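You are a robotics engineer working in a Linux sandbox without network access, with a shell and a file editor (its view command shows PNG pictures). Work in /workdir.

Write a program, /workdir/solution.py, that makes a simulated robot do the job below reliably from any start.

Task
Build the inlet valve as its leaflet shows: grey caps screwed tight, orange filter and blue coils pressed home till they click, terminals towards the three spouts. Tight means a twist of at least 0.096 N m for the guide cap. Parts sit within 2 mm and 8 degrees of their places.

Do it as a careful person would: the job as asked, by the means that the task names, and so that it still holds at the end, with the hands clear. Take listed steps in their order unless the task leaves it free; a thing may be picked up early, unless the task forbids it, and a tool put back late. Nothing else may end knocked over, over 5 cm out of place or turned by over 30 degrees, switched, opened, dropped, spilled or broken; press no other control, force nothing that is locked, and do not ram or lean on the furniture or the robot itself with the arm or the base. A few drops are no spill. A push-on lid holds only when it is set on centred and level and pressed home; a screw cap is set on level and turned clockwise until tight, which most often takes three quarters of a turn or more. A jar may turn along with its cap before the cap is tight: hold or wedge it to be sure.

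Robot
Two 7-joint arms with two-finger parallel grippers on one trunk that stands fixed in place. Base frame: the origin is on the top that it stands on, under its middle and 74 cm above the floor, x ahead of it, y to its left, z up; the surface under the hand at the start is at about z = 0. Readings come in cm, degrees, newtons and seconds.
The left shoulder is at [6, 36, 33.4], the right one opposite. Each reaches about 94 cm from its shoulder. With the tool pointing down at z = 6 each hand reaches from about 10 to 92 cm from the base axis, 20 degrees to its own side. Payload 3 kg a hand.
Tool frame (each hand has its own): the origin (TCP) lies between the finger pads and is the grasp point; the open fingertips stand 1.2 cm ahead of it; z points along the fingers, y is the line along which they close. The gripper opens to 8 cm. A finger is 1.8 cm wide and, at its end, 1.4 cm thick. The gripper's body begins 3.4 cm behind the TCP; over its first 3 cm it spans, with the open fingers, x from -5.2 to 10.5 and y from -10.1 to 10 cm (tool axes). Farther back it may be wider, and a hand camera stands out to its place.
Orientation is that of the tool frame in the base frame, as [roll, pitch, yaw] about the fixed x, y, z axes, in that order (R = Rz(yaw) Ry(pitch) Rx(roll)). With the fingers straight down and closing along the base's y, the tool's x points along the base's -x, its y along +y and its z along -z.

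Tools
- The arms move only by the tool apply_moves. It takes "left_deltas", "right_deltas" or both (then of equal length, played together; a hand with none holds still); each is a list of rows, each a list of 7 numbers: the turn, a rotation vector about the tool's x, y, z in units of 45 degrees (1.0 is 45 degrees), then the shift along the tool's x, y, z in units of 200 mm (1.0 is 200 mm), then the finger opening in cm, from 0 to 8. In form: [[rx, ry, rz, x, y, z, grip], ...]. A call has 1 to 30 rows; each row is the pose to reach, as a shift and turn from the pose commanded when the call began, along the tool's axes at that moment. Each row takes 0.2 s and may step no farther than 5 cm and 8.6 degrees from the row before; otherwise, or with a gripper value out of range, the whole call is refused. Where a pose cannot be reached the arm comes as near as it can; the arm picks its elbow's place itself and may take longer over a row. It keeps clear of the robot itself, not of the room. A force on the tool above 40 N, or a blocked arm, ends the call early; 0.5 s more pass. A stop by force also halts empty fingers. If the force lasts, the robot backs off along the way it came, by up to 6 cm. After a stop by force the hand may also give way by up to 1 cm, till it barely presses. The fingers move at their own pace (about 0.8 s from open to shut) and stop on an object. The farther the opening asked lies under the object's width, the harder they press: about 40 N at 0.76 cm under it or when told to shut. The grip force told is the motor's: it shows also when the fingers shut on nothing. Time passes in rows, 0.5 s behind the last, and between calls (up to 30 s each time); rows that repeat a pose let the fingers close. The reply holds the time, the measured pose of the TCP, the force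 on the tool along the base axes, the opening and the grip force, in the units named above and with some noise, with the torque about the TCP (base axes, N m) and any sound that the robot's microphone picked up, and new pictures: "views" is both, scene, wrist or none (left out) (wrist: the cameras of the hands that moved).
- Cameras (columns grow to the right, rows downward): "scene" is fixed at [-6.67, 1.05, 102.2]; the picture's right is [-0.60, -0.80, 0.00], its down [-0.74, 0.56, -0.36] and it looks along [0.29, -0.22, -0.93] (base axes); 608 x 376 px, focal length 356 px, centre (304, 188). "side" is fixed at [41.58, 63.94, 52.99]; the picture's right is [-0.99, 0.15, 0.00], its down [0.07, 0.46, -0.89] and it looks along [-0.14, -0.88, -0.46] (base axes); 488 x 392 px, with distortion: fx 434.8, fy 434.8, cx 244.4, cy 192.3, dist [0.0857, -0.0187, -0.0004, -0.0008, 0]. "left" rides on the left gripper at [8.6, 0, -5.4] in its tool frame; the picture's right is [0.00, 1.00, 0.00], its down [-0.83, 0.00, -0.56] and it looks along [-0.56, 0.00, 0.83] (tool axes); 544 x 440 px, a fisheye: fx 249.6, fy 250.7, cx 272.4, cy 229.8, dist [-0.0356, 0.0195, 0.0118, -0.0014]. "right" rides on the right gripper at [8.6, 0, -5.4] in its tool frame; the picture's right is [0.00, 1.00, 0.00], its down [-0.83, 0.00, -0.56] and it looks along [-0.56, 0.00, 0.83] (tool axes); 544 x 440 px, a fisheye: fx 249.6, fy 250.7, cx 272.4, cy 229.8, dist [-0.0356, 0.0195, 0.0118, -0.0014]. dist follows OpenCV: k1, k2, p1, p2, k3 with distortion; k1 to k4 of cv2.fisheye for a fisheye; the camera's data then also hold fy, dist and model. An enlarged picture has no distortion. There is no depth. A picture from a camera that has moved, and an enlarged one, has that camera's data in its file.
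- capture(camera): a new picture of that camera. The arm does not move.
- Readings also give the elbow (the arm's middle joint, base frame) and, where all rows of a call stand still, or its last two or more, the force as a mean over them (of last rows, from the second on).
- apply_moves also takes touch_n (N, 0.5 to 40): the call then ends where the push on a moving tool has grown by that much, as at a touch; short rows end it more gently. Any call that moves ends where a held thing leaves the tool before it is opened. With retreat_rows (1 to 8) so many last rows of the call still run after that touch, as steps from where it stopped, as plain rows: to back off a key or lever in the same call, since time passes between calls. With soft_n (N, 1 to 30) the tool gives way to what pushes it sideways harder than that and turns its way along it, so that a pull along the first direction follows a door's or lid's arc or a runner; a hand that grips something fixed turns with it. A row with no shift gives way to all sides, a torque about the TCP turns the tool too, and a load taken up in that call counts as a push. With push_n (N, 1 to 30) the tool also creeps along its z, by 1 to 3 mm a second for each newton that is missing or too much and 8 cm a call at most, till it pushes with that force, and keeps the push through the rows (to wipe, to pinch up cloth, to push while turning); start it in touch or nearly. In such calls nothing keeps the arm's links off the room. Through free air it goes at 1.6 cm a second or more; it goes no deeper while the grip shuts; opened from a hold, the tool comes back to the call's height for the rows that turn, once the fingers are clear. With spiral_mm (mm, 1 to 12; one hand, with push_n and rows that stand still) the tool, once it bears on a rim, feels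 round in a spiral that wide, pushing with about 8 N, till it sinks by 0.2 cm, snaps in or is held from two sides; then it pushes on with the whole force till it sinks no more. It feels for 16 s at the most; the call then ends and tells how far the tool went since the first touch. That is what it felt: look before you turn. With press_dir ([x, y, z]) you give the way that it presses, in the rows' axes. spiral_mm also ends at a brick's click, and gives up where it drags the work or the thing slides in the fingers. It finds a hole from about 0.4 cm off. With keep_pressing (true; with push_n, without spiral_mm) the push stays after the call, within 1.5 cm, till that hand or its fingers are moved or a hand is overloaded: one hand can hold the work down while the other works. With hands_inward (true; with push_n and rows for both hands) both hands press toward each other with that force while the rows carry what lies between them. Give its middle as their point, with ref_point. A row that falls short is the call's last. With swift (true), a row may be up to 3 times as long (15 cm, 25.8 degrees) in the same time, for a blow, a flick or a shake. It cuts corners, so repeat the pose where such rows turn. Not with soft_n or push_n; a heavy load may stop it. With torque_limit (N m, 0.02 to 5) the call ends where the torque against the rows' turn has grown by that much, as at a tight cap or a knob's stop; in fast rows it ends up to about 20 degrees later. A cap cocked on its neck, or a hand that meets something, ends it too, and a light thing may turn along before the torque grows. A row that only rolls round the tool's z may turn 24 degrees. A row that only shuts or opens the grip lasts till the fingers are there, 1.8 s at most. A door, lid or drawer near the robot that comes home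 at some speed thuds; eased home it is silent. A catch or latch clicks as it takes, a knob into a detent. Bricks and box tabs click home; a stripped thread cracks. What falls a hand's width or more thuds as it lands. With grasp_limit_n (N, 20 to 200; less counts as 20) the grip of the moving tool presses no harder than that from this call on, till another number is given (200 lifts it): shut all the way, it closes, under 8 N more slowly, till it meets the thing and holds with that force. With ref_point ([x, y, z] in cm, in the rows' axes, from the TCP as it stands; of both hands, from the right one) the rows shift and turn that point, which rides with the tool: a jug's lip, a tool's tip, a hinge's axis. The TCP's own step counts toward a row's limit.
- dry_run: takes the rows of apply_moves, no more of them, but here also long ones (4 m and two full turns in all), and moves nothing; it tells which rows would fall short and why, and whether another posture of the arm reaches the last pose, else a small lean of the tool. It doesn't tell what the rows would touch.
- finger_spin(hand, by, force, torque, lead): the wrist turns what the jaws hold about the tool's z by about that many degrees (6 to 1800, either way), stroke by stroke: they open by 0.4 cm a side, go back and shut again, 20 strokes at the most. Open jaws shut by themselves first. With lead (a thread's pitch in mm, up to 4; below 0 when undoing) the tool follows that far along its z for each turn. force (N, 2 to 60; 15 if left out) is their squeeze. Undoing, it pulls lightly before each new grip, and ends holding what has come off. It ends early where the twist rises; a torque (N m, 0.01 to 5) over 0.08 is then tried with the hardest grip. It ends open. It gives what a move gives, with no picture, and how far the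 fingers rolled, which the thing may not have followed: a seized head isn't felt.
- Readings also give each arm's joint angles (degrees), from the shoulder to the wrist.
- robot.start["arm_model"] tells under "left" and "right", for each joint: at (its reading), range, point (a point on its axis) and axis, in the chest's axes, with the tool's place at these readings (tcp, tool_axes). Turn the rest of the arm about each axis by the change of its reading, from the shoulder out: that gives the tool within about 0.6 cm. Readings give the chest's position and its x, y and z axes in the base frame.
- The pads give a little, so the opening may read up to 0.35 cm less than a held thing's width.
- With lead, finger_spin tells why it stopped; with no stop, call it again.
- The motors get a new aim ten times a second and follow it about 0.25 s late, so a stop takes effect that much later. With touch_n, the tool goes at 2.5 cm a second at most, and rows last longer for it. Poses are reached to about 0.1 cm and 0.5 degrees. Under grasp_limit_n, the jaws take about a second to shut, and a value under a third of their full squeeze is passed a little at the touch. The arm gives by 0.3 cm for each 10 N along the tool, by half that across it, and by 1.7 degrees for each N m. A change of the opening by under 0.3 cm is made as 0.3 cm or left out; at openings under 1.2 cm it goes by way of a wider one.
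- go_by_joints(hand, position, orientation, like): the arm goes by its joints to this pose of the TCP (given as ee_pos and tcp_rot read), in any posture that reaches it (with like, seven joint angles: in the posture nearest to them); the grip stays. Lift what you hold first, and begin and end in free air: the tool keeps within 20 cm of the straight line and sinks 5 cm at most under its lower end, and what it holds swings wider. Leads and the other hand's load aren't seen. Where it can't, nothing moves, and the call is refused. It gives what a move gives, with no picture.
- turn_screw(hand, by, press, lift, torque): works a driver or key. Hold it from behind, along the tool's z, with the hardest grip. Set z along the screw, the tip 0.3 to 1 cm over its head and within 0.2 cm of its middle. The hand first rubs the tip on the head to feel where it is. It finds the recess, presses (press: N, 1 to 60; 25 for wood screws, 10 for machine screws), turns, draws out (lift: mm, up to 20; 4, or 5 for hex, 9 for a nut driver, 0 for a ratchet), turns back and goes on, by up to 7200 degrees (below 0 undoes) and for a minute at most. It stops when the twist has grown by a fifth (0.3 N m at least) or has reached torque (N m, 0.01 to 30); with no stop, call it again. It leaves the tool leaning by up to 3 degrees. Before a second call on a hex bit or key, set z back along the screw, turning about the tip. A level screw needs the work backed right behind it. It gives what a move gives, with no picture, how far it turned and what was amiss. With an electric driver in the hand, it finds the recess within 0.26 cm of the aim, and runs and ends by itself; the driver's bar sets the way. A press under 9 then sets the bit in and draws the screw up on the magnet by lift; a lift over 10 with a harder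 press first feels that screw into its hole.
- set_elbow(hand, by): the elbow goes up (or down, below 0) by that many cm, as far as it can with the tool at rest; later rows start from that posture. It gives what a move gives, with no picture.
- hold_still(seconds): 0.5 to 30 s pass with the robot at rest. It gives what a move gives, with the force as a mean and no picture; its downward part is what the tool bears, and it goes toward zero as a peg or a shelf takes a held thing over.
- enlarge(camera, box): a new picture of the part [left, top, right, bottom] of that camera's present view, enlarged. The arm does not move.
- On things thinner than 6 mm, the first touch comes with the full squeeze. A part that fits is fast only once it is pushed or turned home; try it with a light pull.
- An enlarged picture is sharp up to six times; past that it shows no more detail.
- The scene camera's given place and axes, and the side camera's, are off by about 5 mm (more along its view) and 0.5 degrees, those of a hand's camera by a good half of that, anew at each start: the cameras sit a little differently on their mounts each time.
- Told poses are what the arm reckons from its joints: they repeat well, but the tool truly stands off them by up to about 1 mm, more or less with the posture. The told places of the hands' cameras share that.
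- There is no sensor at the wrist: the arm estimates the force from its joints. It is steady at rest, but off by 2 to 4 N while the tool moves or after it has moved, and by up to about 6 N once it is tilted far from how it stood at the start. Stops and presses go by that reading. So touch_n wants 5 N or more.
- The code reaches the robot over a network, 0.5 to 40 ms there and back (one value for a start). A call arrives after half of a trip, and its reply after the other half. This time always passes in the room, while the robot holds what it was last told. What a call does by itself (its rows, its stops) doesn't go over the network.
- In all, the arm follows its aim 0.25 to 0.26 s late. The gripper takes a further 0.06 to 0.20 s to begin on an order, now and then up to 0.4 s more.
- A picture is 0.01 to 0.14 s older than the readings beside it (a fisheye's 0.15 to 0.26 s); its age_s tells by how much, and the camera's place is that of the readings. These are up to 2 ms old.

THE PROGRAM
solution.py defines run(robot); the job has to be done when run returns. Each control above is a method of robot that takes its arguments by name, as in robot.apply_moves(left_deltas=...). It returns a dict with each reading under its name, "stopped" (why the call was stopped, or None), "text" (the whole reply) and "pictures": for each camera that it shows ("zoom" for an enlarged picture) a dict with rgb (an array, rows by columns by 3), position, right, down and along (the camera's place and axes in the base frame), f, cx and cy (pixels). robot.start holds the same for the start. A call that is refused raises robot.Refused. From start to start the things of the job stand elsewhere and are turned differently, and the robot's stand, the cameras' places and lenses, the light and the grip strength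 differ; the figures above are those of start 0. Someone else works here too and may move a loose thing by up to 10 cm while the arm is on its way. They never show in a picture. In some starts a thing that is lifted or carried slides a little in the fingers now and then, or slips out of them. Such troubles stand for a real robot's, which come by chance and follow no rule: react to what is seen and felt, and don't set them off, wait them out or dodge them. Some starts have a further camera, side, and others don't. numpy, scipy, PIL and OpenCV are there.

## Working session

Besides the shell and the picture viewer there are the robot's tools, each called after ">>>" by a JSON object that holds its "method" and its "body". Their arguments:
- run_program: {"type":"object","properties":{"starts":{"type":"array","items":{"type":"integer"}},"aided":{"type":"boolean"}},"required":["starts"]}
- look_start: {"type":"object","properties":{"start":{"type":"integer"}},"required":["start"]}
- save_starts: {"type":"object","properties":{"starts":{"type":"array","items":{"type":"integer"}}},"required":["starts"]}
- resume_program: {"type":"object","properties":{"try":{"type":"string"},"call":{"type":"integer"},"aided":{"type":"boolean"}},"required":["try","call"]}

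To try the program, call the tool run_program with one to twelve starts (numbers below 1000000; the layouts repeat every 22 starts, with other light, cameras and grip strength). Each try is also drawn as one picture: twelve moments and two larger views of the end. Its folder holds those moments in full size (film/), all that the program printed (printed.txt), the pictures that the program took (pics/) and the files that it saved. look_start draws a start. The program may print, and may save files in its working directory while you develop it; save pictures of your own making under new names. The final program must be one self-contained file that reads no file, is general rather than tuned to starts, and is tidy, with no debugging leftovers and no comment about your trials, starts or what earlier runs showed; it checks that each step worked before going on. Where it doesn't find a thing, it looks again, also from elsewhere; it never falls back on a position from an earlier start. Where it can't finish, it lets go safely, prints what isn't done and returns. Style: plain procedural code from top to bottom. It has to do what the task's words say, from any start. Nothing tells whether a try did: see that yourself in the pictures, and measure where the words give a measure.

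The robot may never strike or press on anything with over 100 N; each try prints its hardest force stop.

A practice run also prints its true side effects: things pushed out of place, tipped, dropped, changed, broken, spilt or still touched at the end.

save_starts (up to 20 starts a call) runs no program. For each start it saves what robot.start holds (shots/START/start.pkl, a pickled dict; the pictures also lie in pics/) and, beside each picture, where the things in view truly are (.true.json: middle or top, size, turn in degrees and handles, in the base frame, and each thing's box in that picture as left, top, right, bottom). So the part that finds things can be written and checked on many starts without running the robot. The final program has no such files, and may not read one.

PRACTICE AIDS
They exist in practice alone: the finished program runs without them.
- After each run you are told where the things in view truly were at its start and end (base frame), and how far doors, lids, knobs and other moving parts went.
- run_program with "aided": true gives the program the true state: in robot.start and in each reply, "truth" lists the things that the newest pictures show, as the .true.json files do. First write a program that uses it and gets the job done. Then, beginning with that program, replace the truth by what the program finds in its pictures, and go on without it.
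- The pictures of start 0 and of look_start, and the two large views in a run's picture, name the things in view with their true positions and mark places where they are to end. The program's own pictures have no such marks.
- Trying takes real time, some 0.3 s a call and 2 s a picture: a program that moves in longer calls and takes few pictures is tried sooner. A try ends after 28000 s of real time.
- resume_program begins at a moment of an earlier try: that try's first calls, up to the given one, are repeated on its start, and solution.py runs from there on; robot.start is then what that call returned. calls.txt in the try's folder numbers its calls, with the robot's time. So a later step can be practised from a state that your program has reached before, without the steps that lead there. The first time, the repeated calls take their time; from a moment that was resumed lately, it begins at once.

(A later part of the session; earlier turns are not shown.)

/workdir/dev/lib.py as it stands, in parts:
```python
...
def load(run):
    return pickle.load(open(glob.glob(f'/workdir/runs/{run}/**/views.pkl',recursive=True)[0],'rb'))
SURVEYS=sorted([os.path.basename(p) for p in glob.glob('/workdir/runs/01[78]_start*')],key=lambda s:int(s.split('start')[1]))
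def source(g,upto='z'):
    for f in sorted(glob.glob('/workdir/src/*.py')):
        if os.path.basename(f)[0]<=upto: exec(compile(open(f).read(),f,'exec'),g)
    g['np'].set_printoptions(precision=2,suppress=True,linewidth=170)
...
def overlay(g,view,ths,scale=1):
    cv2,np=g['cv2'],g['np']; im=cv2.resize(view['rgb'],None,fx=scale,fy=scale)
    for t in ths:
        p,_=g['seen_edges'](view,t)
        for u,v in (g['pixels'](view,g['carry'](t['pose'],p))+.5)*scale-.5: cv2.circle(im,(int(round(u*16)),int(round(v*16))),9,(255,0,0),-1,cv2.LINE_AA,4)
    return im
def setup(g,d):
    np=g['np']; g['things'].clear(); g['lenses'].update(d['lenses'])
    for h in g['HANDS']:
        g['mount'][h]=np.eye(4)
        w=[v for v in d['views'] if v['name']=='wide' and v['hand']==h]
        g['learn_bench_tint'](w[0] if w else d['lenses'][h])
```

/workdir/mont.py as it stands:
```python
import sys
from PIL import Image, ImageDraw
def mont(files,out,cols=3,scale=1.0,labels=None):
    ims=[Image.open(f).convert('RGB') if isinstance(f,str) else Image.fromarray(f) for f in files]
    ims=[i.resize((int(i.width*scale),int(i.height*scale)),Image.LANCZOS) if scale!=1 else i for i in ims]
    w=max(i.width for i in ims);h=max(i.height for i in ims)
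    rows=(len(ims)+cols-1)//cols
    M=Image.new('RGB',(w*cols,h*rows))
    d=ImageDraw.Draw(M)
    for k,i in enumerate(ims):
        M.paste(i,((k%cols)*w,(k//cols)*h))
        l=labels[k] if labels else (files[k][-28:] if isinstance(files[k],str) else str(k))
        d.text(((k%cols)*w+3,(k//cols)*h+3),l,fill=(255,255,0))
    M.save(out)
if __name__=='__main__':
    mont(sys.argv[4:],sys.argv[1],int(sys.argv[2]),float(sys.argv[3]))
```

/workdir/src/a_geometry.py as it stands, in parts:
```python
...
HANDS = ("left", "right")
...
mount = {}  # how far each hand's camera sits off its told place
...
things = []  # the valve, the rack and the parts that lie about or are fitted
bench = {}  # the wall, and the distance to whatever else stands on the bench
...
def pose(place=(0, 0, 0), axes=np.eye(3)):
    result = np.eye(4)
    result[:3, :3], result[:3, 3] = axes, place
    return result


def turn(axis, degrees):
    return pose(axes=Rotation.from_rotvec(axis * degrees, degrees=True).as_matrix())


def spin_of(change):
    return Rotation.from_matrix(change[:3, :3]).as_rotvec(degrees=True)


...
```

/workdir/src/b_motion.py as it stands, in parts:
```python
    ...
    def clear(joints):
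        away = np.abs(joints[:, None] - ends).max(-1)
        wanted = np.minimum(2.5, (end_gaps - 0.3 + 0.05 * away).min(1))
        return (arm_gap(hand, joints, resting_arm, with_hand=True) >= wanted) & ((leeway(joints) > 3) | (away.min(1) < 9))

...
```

```bash
cd /workdir && cat src/d_vision.py src/e_survey.py
```

```text
# ---------------------------------------------------------------- colours and edges

def tints(view):
    """For each pixel its brightness, how green and how warm it is, all as logarithms."""
    red, green, blue = np.moveaxis(np.log(cv2.GaussianBlur(view["rgb"].astype(np.float32), (0, 0), 1.2) + 4), -1, 0)
    return green, green - (red + blue) / 2, (red - blue) / 2


def learn_bench_tint(view):
    """Takes the green of the bench from a wide view, with the grey gripper at its lower edge for comparison."""
    bright, green, warm = tints(view)
    rows, columns = bright.shape
    gripper = np.s_[rows - 25:rows - 5, columns // 2 - 50:columns // 2 + 50]
    chosen = (green > np.median(green[gripper]) + 0.05) & (np.abs(warm - np.median(warm[gripper])) < 0.2) & (bright > 3.4)
    bench_tint[view["hand"]] = np.median(green[chosen]), np.median(warm[chosen])


def above(values, limit, softness):
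    return 0.5 + 0.5 * np.tanh((values - limit) / softness)


def colour_maps(view):
    """How much each pixel looks like each of the colours; PLAIN is anything but the bench."""
    if "colours" not in view:
        bright, green, warm = tints(view)
        warm = warm - bench_tint[view["hand"]][1]
        green = green - bench_tint[view["hand"]][0] - 0.1 * warm
        blue, reddish = above(-warm, 0.17, 0.05), above(warm, 0.26, 0.04)
        pale = (1 - blue) * (1 - reddish)
        top = pale * above(-np.abs(green - 0.02), -0.07, 0.02) * above(bright, 3.0, 0.2)
        share = cv2.blur(top, (91, 91)) + 1e-3
        bright = bright - (cv2.blur(top * bright, (91, 91)) + 1e-3 * np.median(bright)) / share
        orange = reddish * above(-green, 0.14, 0.05)
        light = above(bright, 0.4, 0.15)
        view["colours"] = np.stack([1 - top, (pale - top) * (1 - light), (1 - top) * above(-bright, 0.35, 0.2),
                                    (pale - top) * above(bright, 0.15, 0.15), orange, blue, reddish - orange, top])
    return view["colours"]


def slopes(view, scale, blur):
    """The picture's gradients across and down, for brightness and tint."""
    small = cv2.resize(view["rgb"].astype(np.float32), None, fx=scale, fy=scale, interpolation=cv2.INTER_AREA)
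    logs = np.log(cv2.GaussianBlur(small, (0, 0), blur) + 12)
    mean = logs.mean(-1, keepdims=True)
    mixed = mean + 2.5 * (logs - mean)
    return cv2.Sobel(mixed, -1, 1, 0, scale=1 / 8), cv2.Sobel(mixed, -1, 0, 1, scale=1 / 8)


def edge_maps(view, scale):
    """How plainly an edge passes near each pixel, for eight directions."""
    across, down = slopes(view, scale, 0.6)
    xx, xy, yy = dot(across, across), dot(across, down), dot(down, down)
    total = xx + yy + 2 * np.median(xx + yy) + 0.04 ** 2
    maps = [np.maximum((xx - yy) * np.cos(a) + 2 * xy * np.sin(a), 0) / total for a in np.arange(8) * np.pi / 4]
    return np.stack([cv2.GaussianBlur(layer.astype(np.float32) ** 2, (0, 0), 0.7) for layer in maps])


# ---------------------------------------------------------------- what a thing looks like

RAY = np.cumsum(np.linspace(0.04, 0.35, 36))


def hidden(points, eye, solids):
    rays = points[:, None] + unit(eye - points)[:, None] * RAY[:, None]
    return (distances(solids, rays) < -0.012).any((1, 2))


def outline(kind, eye, spacing):
    """The points and directions of the edges that are seen of a thing from a place in its own frame."""
    rows = [edges_of(SHAPES[kind], spacing)]
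    for x, y, hx, hy, radius, _, foot, top, _ in SHAPES[kind]:
        away = np.hypot(eye[0] - x, eye[1] - y)
        if 0 < radius < away:
            for a in np.arctan2(eye[1] - y, eye[0] - x) + np.array([-1, 1]) * np.arccos(radius / away):
                c, s = np.cos(a), np.sin(a)
                rows.append([(x + radius * c + hx * np.sign(c), y + radius * s + hy * np.sign(s), z, 0, 0, 1)
                             for z in spread(foot, top, spacing)])
    rows = np.vstack(rows)
    rows = rows[np.abs(dot(rows[:, 3:], unit(eye - rows[:, :3]))) < 0.93]
    rows = rows[~hidden(rows[:, :3], eye, SHAPES[kind])]
    return rows[:, :3], rows[:, 3:]


@lru_cache(maxsize=None)
def template(kind, eye):
    """A thing as seen from a place: its outline, and points of its faces and around it with their colours."""
    eye, size = np.array(eye), RADII[kind]
    toward = unit(MIDDLES[kind] - eye)
    side = unit(np.cross(toward, (0.3, 0.5, 0.81)))
    grid = np.linspace(-1.3 * size, 1.3 * size, 22)
    plane = (MIDDLES[kind] + grid[:, None, None] * side + grid[:, None] * np.cross(toward, side)).reshape(-1, 3)
    ways = unit(plane - eye)
    points, nearest = plane - 1.3 * size * ways, np.full(len(plane), np.inf)
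    for _ in range(20):
        gaps = distances(SHAPES[kind], points)
        nearest = np.minimum(nearest, gaps.min(1))
        points = points + ways * np.clip(gaps.min(1), 0, size)[:, None]
    face, ring = nearest < 0.03, (nearest > 0.08 * size) & (nearest < 0.3 * size)
    colours = np.concatenate([SHAPES[kind][gaps.argmin(1)[face], 8], np.full(ring.sum(), BENCH)]).astype(int)
    weights = np.concatenate([np.full(face.sum(), 0.35 / face.sum()), np.full(ring.sum(), 0.25 / ring.sum())])
    return *outline(kind, eye, 0.12 * np.sqrt(size) + 0.02 * size), np.vstack([points[face], plane[ring]]), colours, weights


def attitudes_of(*rests):
    """For each tilt about y, roll about the thing's axis, range of yaw and handicap: the attitudes."""
    return [(turn(Z, yaw) @ turn(Y, tilt) @ turn(Z, roll), handicap)
            for tilt, roll, yaws, handicap in rests for yaw in range(0, yaws, 10)]


RESTS = {"filter": attitudes_of((0, 0, 180, 0), (79, 90, 360, 0.05), (79, 0, 360, 0.05), (109, 0, 360, 0.05),
                                (127, 90, 360, 0.05)),
         "diaphragm": attitudes_of((0, 0, 1, 0), (121, 0, 360, 0.05), (180, 0, 1, 0.05)),
         "plunger": attitudes_of((0, 0, 1, 0.05), (90, 0, 360, 0.05)),
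         "cap": attitudes_of((0, 0, 1, 0), (110.5, 0, 360, 0), (95, 0, 360, 0.02)),
         "coil": attitudes_of((0, 0, 360, 0), (90, 90, 360, 0.05), (90, -90, 360, 0.05), (90, 180, 360, 0.05)),
         "rack": [(turn(Z, yaw), 0) for yaw in range(-90, 90, 5)],
         "valve": [(turn(Z, yaw), 0) for yaw in range(0, 360, 4)]}


def normals_of(view, points, ways):
    """Where edge points show in a picture, and the directions across the edge there."""
    places = pixels(view, points)
    along = unit(pixels(view, points + 0.01 * ways) - places)
    return places, np.column_stack([along[:, 1], -along[:, 0]])


def search(view, kind, place, radius, floor=0.0):
    """The score and pose of the best match for a thing that rests within a radius of a place."""
    eye = camera_of(view)[:3, 3]
    place = np.array([place[0], place[1], floor + HALVES[kind].min()])
    rate = (pixels(view, place + np.array([X, Y])) - pixels(view, place)).T
    zoom = np.sqrt(abs(np.linalg.det(rate)))
    scale = min(1.0, round(16 / np.sqrt(RADII[kind]) / zoom, 1) or 0.1)
    half = int(radius * zoom * scale) + 1
    if ("layers", scale) not in view:
        colours = [cv2.resize(layer, None, fx=scale, fy=scale, interpolation=cv2.INTER_AREA) for layer in colour_maps(view)]
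        view["layers", scale] = np.vstack([colours, edge_maps(view, scale)]).astype(np.float32)
    padded = np.pad(view["layers", scale], [(0, 0)] + [(2 * half + 1, 2 * half + 1)] * 2)
    windows = np.lib.stride_tricks.sliding_window_view(padded, (2 * half + 1, 2 * half + 1), axis=(1, 2))
    best = -1.0, None
    for attitude, handicap in RESTS[kind]:
        frame = resting(kind, attitude, place, floor)
        towards = unit(carry(inv(frame), eye) - MIDDLES[kind])
        seen_from = MIDDLES[kind] + unit(np.round(towards * 7)) * 2 ** (round(2 * np.log2(norm(eye - place))) / 2)
        points, ways, faces, colours, weights = template(kind, tuple(seen_from))
        places, normals = normals_of(view, carry(frame, points), ways @ frame[:3, :3].T)
        layers = np.concatenate([8 + np.round(np.arctan2(normals[:, 1], normals[:, 0]) * 8 / np.pi) % 8, colours])
        places = (np.vstack([places, pixels(view, carry(frame, faces))]) + 0.5) * scale + half + 1
        u, v = np.clip(places, 0, np.array(windows.shape[2:0:-1]) - 1).astype(int).T
        weights = np.concatenate([np.full(len(points), 0.6 / len(points)), weights]).astype(np.float32)
        scores = np.tensordot(weights, windows[layers.astype(int), v, u], 1) - handicap
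        if scores.max() > best[0]:
            shift = (np.array(np.unravel_index(scores.argmax(), scores.shape))[::-1] - half) / scale
            best = scores.max(), pose((*np.linalg.solve(rate, shift), 0)) @ frame
    return best


# ---------------------------------------------------------------- fitting a thing to its edges

def edge_offsets(view, places, normals, width):
    """How far along each normal the likeliest edge lies, and how much it is trusted."""
    if "slopes" not in view:
        view["slopes"] = np.dstack(slopes(view, 1, 1.2))
        view["grain"] = 2 * np.median(norm(view["slopes"], axis=-1)) + 0.004
    offsets = np.linspace(-2.5, 2.5, 41) * width
    along = np.column_stack([-normals[:, 1], normals[:, 0]])
    probes = places[:, None] + offsets[:, None] * normals[:, None]
    found = sum(sample(view["slopes"], probes + step * along[:, None]) for step in (-2, 0, 2)) / 3
    across, down = found[..., :3], found[..., 3:]
    strength = norm(across * normals[:, None, :1] + down * normals[:, None, 1:], axis=-1)
    aslant = norm(across * along[:, None, :1] + down * along[:, None, 1:], axis=-1)
    before, here, after = strength[:, :-2], strength[:, 1:-1], strength[:, 2:]
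    plain = (here > before) & (here >= after) & (here > 2 * aslant[:, 1:-1]) & (here > view["grain"])
    appeal = plain * np.sqrt(here) * np.exp(-0.5 * (offsets[1:-1] / width) ** 2)
    chosen = np.arange(len(places)), appeal.argmax(1)
    peak = 0.5 * (before - after)[chosen] / np.minimum((before - 2 * here + after)[chosen], -1e-9)
    trust = plain[chosen] * np.minimum(1, here[chosen] / (5 * view["grain"]))
    return offsets[1:-1][chosen[1]] + np.clip(peak, -1, 1) * width / 8, trust


def seen_edges(view, thing):
    """The edges of a thing that a picture shows, with the gripper and the things around it in the way."""
    eye, kind = camera_of(view)[:3, 3], thing["kind"]
    points, ways = outline(kind, carry(inv(thing["pose"]), eye), 0.07 * np.sqrt(RADII[kind]))
    placed = carry(thing["pose"], points)
    places = pixels(view, placed)
    shown = ((places > 3) & (places < np.array(view["rgb"].shape[1::-1]) - 4)).all(1)
    covers = [(hand_solids(view["opening"]), view["tool"])] + [
        (SHAPES[near["kind"]], near["pose"]) for near in things
        if near is not thing and norm(middle(near) - middle(thing)) < RADII[kind] + RADII[near["kind"]] + 2]
    for solids, frame in covers:
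        shown[shown] = ~hidden(carry(inv(frame), placed[shown]), carry(inv(frame), eye), solids)
    return points[shown], ways[shown]


def small_change(values):
    return pose(values[:3]) @ turn(values[3:6], 1)


def fit(views, thing, leeways, widths=(0.2, 0.12, 0.07, 0.04, 0.03), axes=np.eye(3), camera_leeways=(0,) * 6):
    """Moves a thing's pose onto its edges in the pictures and tells what share of them is then met.

    The leeways are how far it is likely to be off in shift and turn along the given axes, and how much
    it may be squashed along their y. With camera leeways the mount of the camera is fitted too.
    """
    hand, pivot = views[0]["hand"], pose(middle(thing), axes)
    local, first_mount = inv(pivot) @ thing["pose"], mount[hand]
    sizes = np.array([*leeways, 0][:7] + [*camera_leeways], float)
    steps = 0.01 * np.diag(sizes)[sizes > 0]
    values = np.zeros(len(sizes))

    def placed(trial):
        return pivot @ small_change(trial) @ np.diag([1, 1 + trial[6], 1, 1]) @ local, first_mount @ small_change(trial[7:])

    for number, width in enumerate(widths):
        if number % 2 == 0:
            edges = [seen_edges(view, thing) for view in views]
        for _ in range(3):
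            trials = [placed(values + step) for step in steps]
            rates, misses, trusts = [], [], []
            for view, (points, ways) in zip(views, edges):
                zoom = view["f"] / norm(pivot[:3, 3] - view["told"][:3, 3])
                band = max(width * zoom, 1.2)
                places, normals = normals_of(view, carry(thing["pose"], points), ways @ thing["pose"][:3, :3].T)
                offsets, trust = edge_offsets(view, places, normals, band)
                rates.append(np.transpose([dot(pixels(view, carry(frame, points), view["told"] @ lens) - places, normals)
                                           for frame, lens in trials]) / (0.01 * band))
                misses.append(offsets / band)
                trusts.append(trust)
            rates, misses, trusts = map(np.concatenate, (rates, misses, trusts))
            weighted = rates.T * 0.3 * trusts / (1 + (misses / 0.7) ** 2)
            values = values + 100 * steps.T @ np.linalg.solve(weighted @ rates + np.eye(len(steps)),
                                                              weighted @ misses - values[sizes > 0] / sizes[sizes > 0])
            thing["pose"], mount[hand] = placed(values)
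    thing["pose"] = pivot @ small_change(values) @ local
    return np.sum((trusts > 0) & (np.abs(misses) < 1.3)) / (len(misses) + 5)


# ---------------------------------------------------------------- taking stock of the bench

COUNTS = {"valve": 1, "rack": 1, "coil": 3, "filter": 1, "cap": 3, "diaphragm": 3, "plunger": 3}
CLUES = {"valve": LIGHT, "rack": WOOD, "coil": BLUE, "filter": ORANGE, "cap": GREY, "diaphragm": GREY, "plunger": PLAIN}
GOOD_MATCH = 0.5
ON_BENCH = (0.5, 0.5, 0.01, 0.1, 0.1, 8)


def map_grid(step, height=0.0):
    xs, ys = (np.arange(0, count, step) for count in MAP_CELLS[:2])
    return MAP_CORNER + np.stack(np.meshgrid(xs, ys, [height], indexing="ij"), -1)[:, :, 0]


def likely_places(view, kind):
    """The places where a picture shows a blob of the thing's colour and size with some bench around it."""
    grid, size = map_grid(0.4, HALVES[kind].min()), RADII[kind] / 0.4
    places = pixels(view, grid)
    clue, top = (sample(colour_maps(view)[colour], places) for colour in (CLUES[kind], BENCH))
    blob = cv2.GaussianBlur(clue, (0, 0), size / 4) - cv2.GaussianBlur(clue, (0, 0), size)
    peaks = (blob == ndimage.maximum_filter(blob, int(size) + 1)) & (blob > 0.2)
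    return grid[peaks & (cv2.GaussianBlur(top, (0, 0), 1.3 * size) > 0.15)]


def overlap(first, second):
    """Whether two things would stand in each other."""
    return gap_between(SHAPES[first["kind"]], HULLS[first["kind"]], first["pose"], second) < -0.25


def find(kind, views):
    """Adds the best matches in these pictures to the things known, as many as are missing."""
    matches = [(*search(view, kind, place, 0.5 * RADII[kind] + 0.3), view)
               for view in views for place in likely_places(view, kind)
               if not any(norm(middle(thing) - place) < HALVES[thing["kind"]].min() + 0.6 for thing in things
                          if thing["kind"] != "valve")]
    for score, frame, view in sorted(matches, key=lambda match: -match[0]):
        thing = dict(kind=kind, pose=frame, score=score)
        if score > GOOD_MATCH and len(all_of(kind)) < COUNTS[kind] and not any(
                norm(middle(thing) - middle(known)) < 1.5 for known in things):
            fit([view], thing, ON_BENCH, widths=(0.3, 0.2, 0.1))
            things.append(thing)


def all_of(kind):
    return [thing for thing in things if thing["kind"] == kind]


def bare_bench(view):
    """The pixels of a wide view whose rays reach the bench, or a thing that is known."""
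    bare = cv2.morphologyEx((colour_maps(view)[BENCH] > 0.7).astype(np.uint8), cv2.MORPH_OPEN, np.ones((3, 3)))
    _, labels, stats, _ = cv2.connectedComponentsWithStats(bare, connectivity=4)
    bare = bare * (stats[:, cv2.CC_STAT_AREA] > 600)[labels]
    for thing in things:
        hull = cv2.convexHull(pixels(view, carry(thing["pose"], HULLS[thing["kind"]])).round().astype(np.int32))
        cv2.fillConvexPoly(bare, hull, 1)
        cv2.polylines(bare, [hull], True, 1, 9)
    return cv2.morphologyEx(bare, cv2.MORPH_CLOSE, np.ones((5, 5))).astype(np.float32)


def draw_map(views):
    """Carves the room above the bench by the rays that reach it, and sets the walls where the bench ends."""
    grid = map_grid(1)
    heights = np.where(distances(SHAPES["stand"], grid).min(-1) < 6, 0, TALLEST)
    seen = np.zeros(heights.shape, bool)
    for view in views:
        bare = bare_bench(view)
        seen |= sample(bare, pixels(view, grid)) > 0.9
        for height in range(TALLEST):
            heights[(sample(bare, pixels(view, grid + height * Z)) > 0.9) & (heights > height)] = height
    solid = ndimage.grey_opening(heights, 2)[..., None] > np.arange(MAP_CELLS[2])
    bench["distance"] = (ndimage.distance_transform_edt(~solid) - 0.5).astype(np.float32)
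    arms = np.vstack([balls_at(hand, posture)[0] for hand in HANDS for posture in (joints_of(hand), PARKED)])
    bench["side wall"] = grid[0, seen.sum(0) > 10, 1].min(initial=arms[:, 1].min() - 4) - 0.5
    bench["far wall"] = max(bench.get("far wall", 0), grid[seen.sum(1) > 10, 0, 0].max(initial=arms[:, 0].max() + 8))
```

```bash
cd /workdir && cat dev/lib.py dev/collect.py dev/mock0.py t6.py t7.py
```

```text
import sys,pickle,glob,json,os
sys.path.insert(0,'/workdir')
from mont import mont
def load(run):
    return pickle.load(open(glob.glob(f'/workdir/runs/{run}/**/views.pkl',recursive=True)[0],'rb'))
SURVEYS=sorted([os.path.basename(p) for p in glob.glob('/workdir/runs/01[78]_start*')],key=lambda s:int(s.split('start')[1]))
def source(g,upto='z'):
    for f in sorted(glob.glob('/workdir/src/*.py')):
        if os.path.basename(f)[0]<=upto: exec(compile(open(f).read(),f,'exec'),g)
    g['np'].set_printoptions(precision=2,suppress=True,linewidth=170)
KIND={'valve diaphragm':'diaphragm','valve plunger':'plunger','guide cap':'cap','valve coil':'coil','inlet filter':'filter'}
def truth_things(g,truth):
    np=g['np']; out=[]
    for t in truth:
        k=KIND.get(t['name'])
        if not k: continue
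        turn,pose,X,Y,Z=g['turn'],g['pose'],g['X'],g['Y'],g['Z']
        if k=='coil': A=turn(Z,t['yaw']-90); c=[0.7,0,1.4]
        elif k=='cap': A=turn(Z,t['yaw'])@turn(Y,t['tilt']); c=[0,0,2.35]
        else: A=turn(Z,t['yaw'])@turn(Y,t['tilt']); c=g['MIDDLES'][k]
        out.append(dict(kind=k,pose=pose(np.array(t['centre'])-g['carry'](A,c))@A))
    return out
def overlay(g,view,ths,scale=1):
    cv2,np=g['cv2'],g['np']; im=cv2.resize(view['rgb'],None,fx=scale,fy=scale)
    for t in ths:
        p,_=g['seen_edges'](view,t)
        for u,v in (g['pixels'](view,g['carry'](t['pose'],p))+.5)*scale-.5: cv2.circle(im,(int(round(u*16)),int(round(v*16))),9,(255,0,0),-1,cv2.LINE_AA,4)
    return im
def setup(g,d):
    np=g['np']; g['things'].clear(); g['lenses'].update(d['lenses'])
    for h in g['HANDS']:
        g['mount'][h]=np.eye(4)
        w=[v for v in d['views'] if v['name']=='wide' and v['hand']==h]
        g['learn_bench_tint'](w[0] if w else d['lenses'][h])

import pickle
np.set_printoptions(precision=1,suppress=True,linewidth=170)
def set_map(heights):
    solid = heights[..., None] > np.arange(MAP_CELLS[2])
    bench["distance"] = (ndimage.distance_transform_edt(~solid) - 0.5).astype(np.float32)
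def best_reach(options):
    best = (np.inf, None, None, None)
    for cost, hand, frames in sorted(options, key=lambda o: o[0]):
        cost += 1.5 * (np.abs(joints_of(other(hand)) - PARKED).max() > 8)
        if cost < best[0]:
            more, joints = reach(hand, frames)
            if cost + more < best[0]: best = (cost + more, hand, joints, frames)
    return best
def run(r):
    global robot
    robot = r; now.update(r.start); t0=time.time()
    views=[]; truths=[r.start.get('truth')]
    for hand in HANDS:
        asked[hand]=8.0; mount[hand]=np.eye(4); lenses[hand]=view_of(r.start['pictures'][hand],hand)
    GX,GY=np.meshgrid(np.arange(MAP_CELLS[0])+MAP_CORNER[0],np.arange(MAP_CELLS[1])+MAP_CORNER[1],indexing='ij')
    H=np.where(np.hypot(GX-6,np.abs(GY)-36)<14,0,TALLEST)
    set_map(H)
    for hand in HANDS: rise(hand,38)
    c=np.vstack([balls_at(h,q)[0] for h in HANDS for q in (joints_of(h),PARKED)])
    bench['side wall']=min(-52,c[:,1].min()-5); bench['far wall']=max(68,c[:,0].max()+5)
    plungers=[]
    def note(name,v):
        v['name']=name; v['truth']=now.get('truth'); v['q']=joints_of(v['hand']); views.append(v)
        plungers.extend(t['centre'] for t in v['truth'] or [] if t['name']=='valve plunger')
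    try:
        for y in (8,-16,-40,-60):
            if y==-40:
                P=np.unique(np.round(plungers,1),axis=0); rack=(P.min(0)+P.max(0))/2; bench['side wall']=rack[1]-57
            if y<bench['side wall']+4: break
            y=max(y,bench['side wall']+17)
            opts=[]
            for hand in HANDS:
                for yaw in range(0,360,90):
                    A=pointing_down(yaw,-34.3)
                    opts.append((1.0*(yaw%180>0),hand,[pose(np.array([32,y,42])-carry(A,[8.6,0,-5.4]))@A]))
            cost,hand,q,frames=best_reach(opts)
            print('survey',y,hand,round(cost,1),q,end=' '); travel(hand,q); print(np.abs(joints_of(hand)-q).max().round(1),now['time_s'],round(time.time()-t0))
            let_settle(); note('wide',wide_view(hand))
            for x in (19,44): note('survey',close_view(hand,np.array([x,y,0.]),16))
        seat=np.array([26.0 if rack[1]>2 else 31.0,rack[1]-22.5,0])
        H[GX<44]=0; H[(GY>rack[1]+10)&(GX>15)&(GX<44)]=10; H[GX>=44]=np.where(GY[GX>=44]>rack[1],14,np.minimum(28,2+(GX[GX>=44]-44)*2.6)); set_map(H)
        things.append(dict(kind='valve',pose=pose(seat)))
        for hand in (hand,other(hand)):
            opts=[]
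            for yaw in range(0,360,30):
              for c,z in ((0,15),(.5,12)):
                T=pose(seat+[0,0,z])@pointing_down(yaw)
                opts.append((c,hand,[T,T@pose(-7*X)]))
            cost,_,q,frames=best_reach(opts)
            print('calib',hand,round(cost,1),q)
            if q is None: continue
            q7=q[6]
            for a in (-165,-45,75,q7):
                q[6]=a; travel(hand,q); print('   ',joints_of(hand),now['time_s'])
                if a!=q7: let_settle(); note('calib',close_view(hand,seat+[1,0,3],8.5))
            glide(hand,frames[1]); print('   off',joints_of(hand),follow(hand,q[None],frames[1])[0][0],tool(hand)[:3,3]-frames[1][:3,3])
            let_settle(); note('calib',close_view(hand,seat+[1,0,3],8.5)); note('seat',close_view(hand,seat+[0,0,3],2.5))
            if hand=='right':
                glide(hand,frames[0]); F=raised(frames[0],7-frames[0][2,3]); glide(hand,F); print('   low',joints_of(hand),follow(hand,q[None],F)[0][0],(tool(hand)[:3,3]-F[:3,3])*10)
                glide(hand,frames[0]); print('   up',joints_of(hand),(tool(hand)[:3,3]-frames[0][:3,3])*10,now['time_s'])
    except Trouble as e: print('TROUBLE',e)
    pickle.dump(dict(views=views,lenses=lenses,truth=truths[0]),open('views.pkl','wb'))
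    print('done',now['time_s'],round(time.time()-t0))
import pickle,sys,os; sys.path.insert(0,'/workdir')
exec(open('/workdir/solution.py').read())
import tools
class R:
    class Refused(Exception): pass
    def __init__(s,n):
        s.start=pickle.load(open(f'/workdir/shots/{n}/start.pkl','rb')); s.t=tools.truth(n); s.start['truth']=s.t
    def put(s,hand,q):
        T=tool_at(hand,q); return {hand+'_joint angles':list(q),hand+'_ee_pos':T[:3,3],hand+'_tcp_rot':Rotation.from_matrix(T[:3,:3]).as_euler('xyz',degrees=True),'stopped':None}
    def apply_moves(s,**k):
        for h in HANDS:
            if h+'_deltas' in k:
                T=tool(h); q=joints_of(h)[None]; assert len(k[h+'_deltas'])<=30
                for r in k[h+'_deltas']: q,e=follow(h,q,T@pose(np.array(r[3:6])*20)@turn(np.array(r[:3]),45))
                return s.put(h,q[0])
    def go_by_joints(s,hand,position,orientation,like): print('[leg]',end=''); return s.put(hand,np.array(like))
    def hold_still(s,**k): return {}
    def capture(s,camera): return dict(pictures={camera:s.start['pictures'][camera]},truth=s.t)
    def enlarge(s,camera,box): return dict(pictures={'zoom':s.start['pictures'][camera]},truth=s.t)
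r=[R(int(n)) for n in sys.argv[1:]]
os.chdir('/tmp')
for x in r: things.clear(); run(x)
import sys; sys.path.insert(0,'dev')
from lib import *; source(globals())
ims=[]
for r in SURVEYS:
    d=load(r); setup(globals(),d); t0=time.time(); bench.clear()
    for h in HANDS: now[h+'_joint angles']=PARKED
    W=[v for v in d['views'] if v['name']=='wide']; S=[v for v in d['views'] if v['name']=='survey']
    T=truth_things(globals(),d['truth'])
    for k in COUNTS:
        if k!='plunger': find(k,W if k in('valve','rack') else S)
    out=[]
    for t in things:
        c=[x for x in T if x['kind']==t['kind']]
        if c:
            x=min(c,key=lambda x:norm(middle(x)-middle(t))); e=norm(middle(x)-middle(t)); a=angle_between(x['pose'][:3,2],t['pose'][:3,2])
            if t['kind']=='coil': a=max(a,angle_between(x['pose'][:3,0],t['pose'][:3,0]))
            if t['kind']=='filter': b=angle_between(x['pose'][:3,0],t['pose'][:3,0]); a=max(a,min(b,180-b))
            out.append(f"{t['kind'][:2]}{t['score']:.2f}"+(f"(!{e:.1f},{a:.0f})" if e>.9 or a>7 else ''))
        else: out.append(f"{t['kind'][:2]}{t['score']:.2f}{t['pose'][:2,3].round(1)}{spin_of(t['pose'])[2]:.0f}")
    t1=time.time(); draw_map(W)
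    print(r[9:],len(things),' '.join(out),f'{t1-t0:.0f}s',bench['side wall'],bench['far wall'])
    H=(bench['distance']<0).sum(2); im=cv2.resize(cv2.applyColorMap((H*9).astype(np.uint8),cv2.COLORMAP_JET)[::-1,::-1,::-1].copy(),None,fx=3,fy=3,interpolation=0)
    for t in things:
        for p in carry(t['pose'],HULLS[t['kind']])-MAP_CORNER: im[int(3*(105.5-p[0])),int(3*(149.5-p[1]))]=255
    ims.append(im)
mont(ims,'v/a.png',4,1)
import sys; sys.path.insert(0,'dev')
from lib import *; source(globals())
import cProfile,pstats
ims=[]
for r in ('018_start5','017_start6','018_start8','018_start9','018_start10','018_start3'):
    d=load(r); setup(globals(),d); S=[v for v in d['views'] if v['name']=='survey']
    if r=='018_start5':
        p=cProfile.Profile(); p.enable(); W=[v for v in d['views'] if v['name']=='wide']
        for k in COUNTS:
            t0=time.time()
            if k!='plunger': find(k,W if k in('valve','rack') else S); print(k,round(time.time()-t0,1),end='; ')
        p.disable(); pstats.Stats(p).sort_stats('cumtime').print_stats('src',9)
    else: find('cap',S)
    for t in all_of('cap'):
        v=min(S,key=lambda v:np.abs(pixels(v,middle(t))-272).max()); u,w=pixels(v,middle(t))*2
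        im=np.pad(overlay(globals(),v,[t],2),((100,100),(100,100),(0,0))); ims.append(im[int(w):int(w)+200,int(u):int(u)+200])
mont(ims,'v/a.png',6,1.3)
```

View /workdir/start0/pics/000_scene.png

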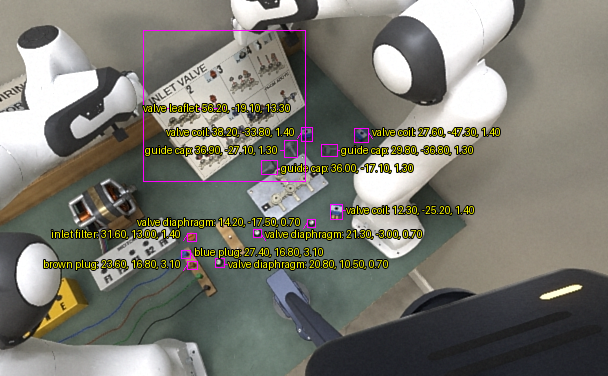

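View /workdir/start0/pics/000_side.png

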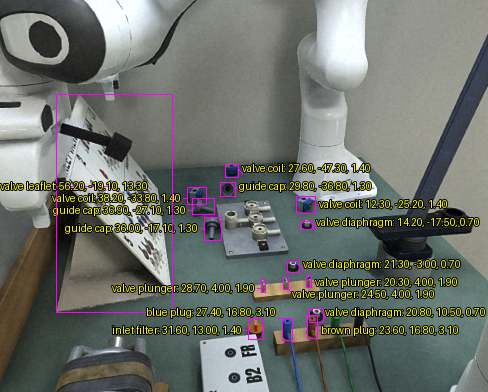

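```bash
cd /workdir && cat > t8.py <<'E'
import sys; sys.path.insert(0,'dev')
from lib import *; source(globals())
ims=[]; out={}
for r in SURVEYS:
    d=load(r); setup(globals(),d); t0=time.time(); bench.clear()
    P=np.array([t['centre'] for t in d['truth'] if t['name']=='valve plunger']) 
    ry=np.median([t['centre'][1] for v in d['views'] for t in v['truth'] or [] if t['name']=='valve plunger'])
    seat=np.array([26.0 if ry>2 else 31.0,ry-22.5,0])
    for h in HANDS:
        C=[v for v in d['views'] if v['name']=='calib' and v['hand']==h]
        if not C: continue
        res=[]
        for off in ((.6,-.6,0),(-.7,.5,0)):
            mount[h]=np.eye(4); things.clear(); v=dict(kind='valve',pose=pose(seat+off)@turn(Z,off[0]*2)); things.append(v)
            s=fit(C,v,(0.7,0.7,0.02,0.1,0.1,2),widths=(0.8,0.6,0.4,0.3,0.2,0.12,0.07,0.04,0.03),camera_leeways=(.4,.4,.4,.5,.5,.5))
            res.append((s,v['pose'][:3,3]-seat,spin_of(v['pose'])[2],mount[h].copy()))
        s,e,a,m=res[0]; out[r,h]=(res[1][3],v['pose'])
        S=[v for v in d['views'] if v['name']=='seat' and v['hand']==h]; p0=v['pose'].copy()
        s2=fit(S,v,(.2,.2,.1,.1,.1,.2))
        print(r[9:],h[0],len(C),f'{s:.2f}',e,f'{a:.2f}',m[:3,3],spin_of(m),'diff',np.abs(res[0][3]-res[1][3]).max().round(3),'| seat',f'{s2:.2f}',v['pose'][:3,3]-p0[:3,3],f'{time.time()-t0:.0f}s')
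        if len(ims)<8 and r[9:] in('0','1','5','7'): ims+= [overlay(globals(),C[1],[dict(kind='valve',pose=p0)]) if things.clear() is None else 0,overlay(globals(),S[0],[v])]
pickle.dump(out,open('dev/mounts.pkl','wb')); mont(ims,'v/a.png',4,.7)
E
python t8.py
```

```text
0 l 4 0.62 [0.07 0.01 0.  ] -0.16 [0.37 0.32 0.41] [ 0.14 -0.05  0.48] diff 0.001 | seat 0.72 [ 0.01 -0.02 -0.03] 12s
0 r 4 0.63 [ 0.1  -0.03  0.  ] -0.10 [ 0.03  0.12 -0.2 ] [-0.1  -0.09  0.1 ] diff 0.001 | seat 0.69 [ 0.05 -0.02 -0.09] 29s
1 r 4 0.63 [-0.04 -0.06  0.01] 0.16 [0.04 0.03 1.06] [ 0.45  0.69 -0.11] diff 0.001 | seat 0.78 [0.01 0.01 0.  ] 18s
2 l 4 0.66 [-0.04 -0.01  0.01] -0.13 [-0.23  0.3   0.27] [ 0.88 -0.06  0.28] diff 0.0 | seat 0.71 [ 0.02 -0.   -0.  ] 19s
2 r 4 0.62 [-0.08  0.11  0.  ] 0.15 [ 0.03  0.5  -0.66] [ 0.64  0.15 -0.05] diff 0.001 | seat 0.64 [-0.   -0.   -0.03] 37s
3 l 4 0.65 [-0.04  0.06  0.01] -0.27 [0.14 0.2  0.17] [ 0.7  -0.09 -0.  ] diff 0.001 | seat 0.64 [ 0.01 -0.01 -0.04] 13s
3 r 4 0.66 [-0.02  0.11  0.  ] -0.18 [ 0.09  0.05 -0.23] [0.48 0.06 0.19] diff 0.0 | seat 0.72 [ 0.02 -0.03 -0.01] 24s
4 l 4 0.66 [-0.05  0.09  0.01] -0.24 [0.15 0.13 0.62] [ 0.56 -0.35  0.27] diff 0.002 | seat 0.78 [0.02 0.01 0.02] 17s
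4 r 4 0.57 [-0.1   0.15  0.  ] -0.09 [-0.34  0.21  0.14] [ 0.42 -0.09  0.41] diff 0.001 | seat 0.65 [ 0.   -0.01 -0.01] 34s
5 r 4 0.64 [-0.13 -0.02  0.  ] -0.04 [-0.19  0.06  0.35] [ 0.5  -0.16  0.29] diff 0.001 | seat 0.75 [ 0.03 -0.01 -0.02] 17s
6 l 4 0.63 [0.01 0.   0.01] -0.10 [-0.18  0.03 -0.12] [ 0.31 -0.02 -0.17] diff 0.001 | seat 0.69 [ 0.01 -0.02 -0.05] 18s
6 r 4 0.57 [ 0.02 -0.03  0.01] 0.42 [-0.21 -0.04  0.11] [ 0.32  0.42 -0.1 ] diff 0.0 | seat 0.69 [ 0.03 -0.02 -0.04] 36s
7 r 4 0.63 [ 0.13 -0.02  0.  ] 0.17 [-0.1   0.4   0.17] [0.43 0.29 0.02] diff 0.0 | seat 0.70 [ 0.01 -0.01 -0.01] 17s
8 r 4 0.63 [-0.06  0.15  0.01] 0.27 [ 0.29  0.12 -0.06] [ 0.26  0.13 -0.5 ] diff 0.0 | seat 0.69 [ 0.01 -0.01  0.  ] 13s
9 l 4 0.65 [-0.12  0.12  0.01] 0.13 [-0.25  0.13  0.44] [ 0.51 -0.33 -0.11] diff 0.001 | seat 0.73 [ 0.04 -0.01  0.01] 18s
9 r 4 0.60 [-0.16  0.03  0.  ] -0.08 [-0.13 -0.02 -0.22] [ 0.33 -0.01  0.15] diff 0.001 | seat 0.61 [ 0.01 -0.01 -0.02] 36s
11 l 4 0.65 [-0.03  0.07  0.  ] 0.11 [0.16 0.37 0.7 ] [ 0.46  0.31 -0.16] diff 0.002 | seat 0.74 [ 0.04 -0.02  0.01] 18s
11 r 4 0.62 [-0.07  0.1   0.  ] -0.16 [-0.13  0.18  0.61] [ 0.82 -0.15  0.12] diff 0.001 | seat 0.72 [ 0.   -0.   -0.02] 36s
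12 l 4 0.67 [-0.09 -0.06  0.01] -0.12 [-0.06  0.18 -0.48] [ 0.66 -0.05  0.38] diff 0.001 | seat 0.72 [0.03 0.01 0.01] 15s
12 r 4 0.58 [-0.14 -0.06  0.  ] -0.04 [ 0.13  0.03 -0.68] [ 0.4  -0.09 -0.05] diff 0.001 | seat 0.60 [ 0.   -0.01 -0.04] 34s
13 l 4 0.63 [-0.    0.02  0.01] 0.02 [ 0.04  0.55 -0.07] [0.5  0.18 0.26] diff 0.001 | seat 0.71 [ 0.04 -0.02 -0.01] 19s
13 r 4 0.62 [-0.15 -0.06  0.01] -0.04 [ 0.23 -0.04 -0.37] [ 0.31 -0.07 -0.1 ] diff 0.001 | seat 0.67 [ 0.   -0.02 -0.04] 49s
14 l 4 0.67 [-0.11  0.02  0.  ] -0.13 [-0.06  0.23 -0.16] [0.61 0.04 0.21] diff 0.001 | seat 0.76 [ 0.03 -0.01  0.01] 31s
14 r 4 0.61 [-0.09  0.05  0.  ] 0.05 [-0.11  0.13  0.41] [ 0.6  -0.08  0.03] diff 0.001 | seat 0.71 [ 0.   -0.   -0.02] 60s
15 r 4 0.58 [-0.09  0.03  0.  ] -0.20 [-0.1   0.01 -0.15] [0.46 0.06 0.21] diff 0.006 | seat 0.66 [ 0.01 -0.   -0.01] 26s
```

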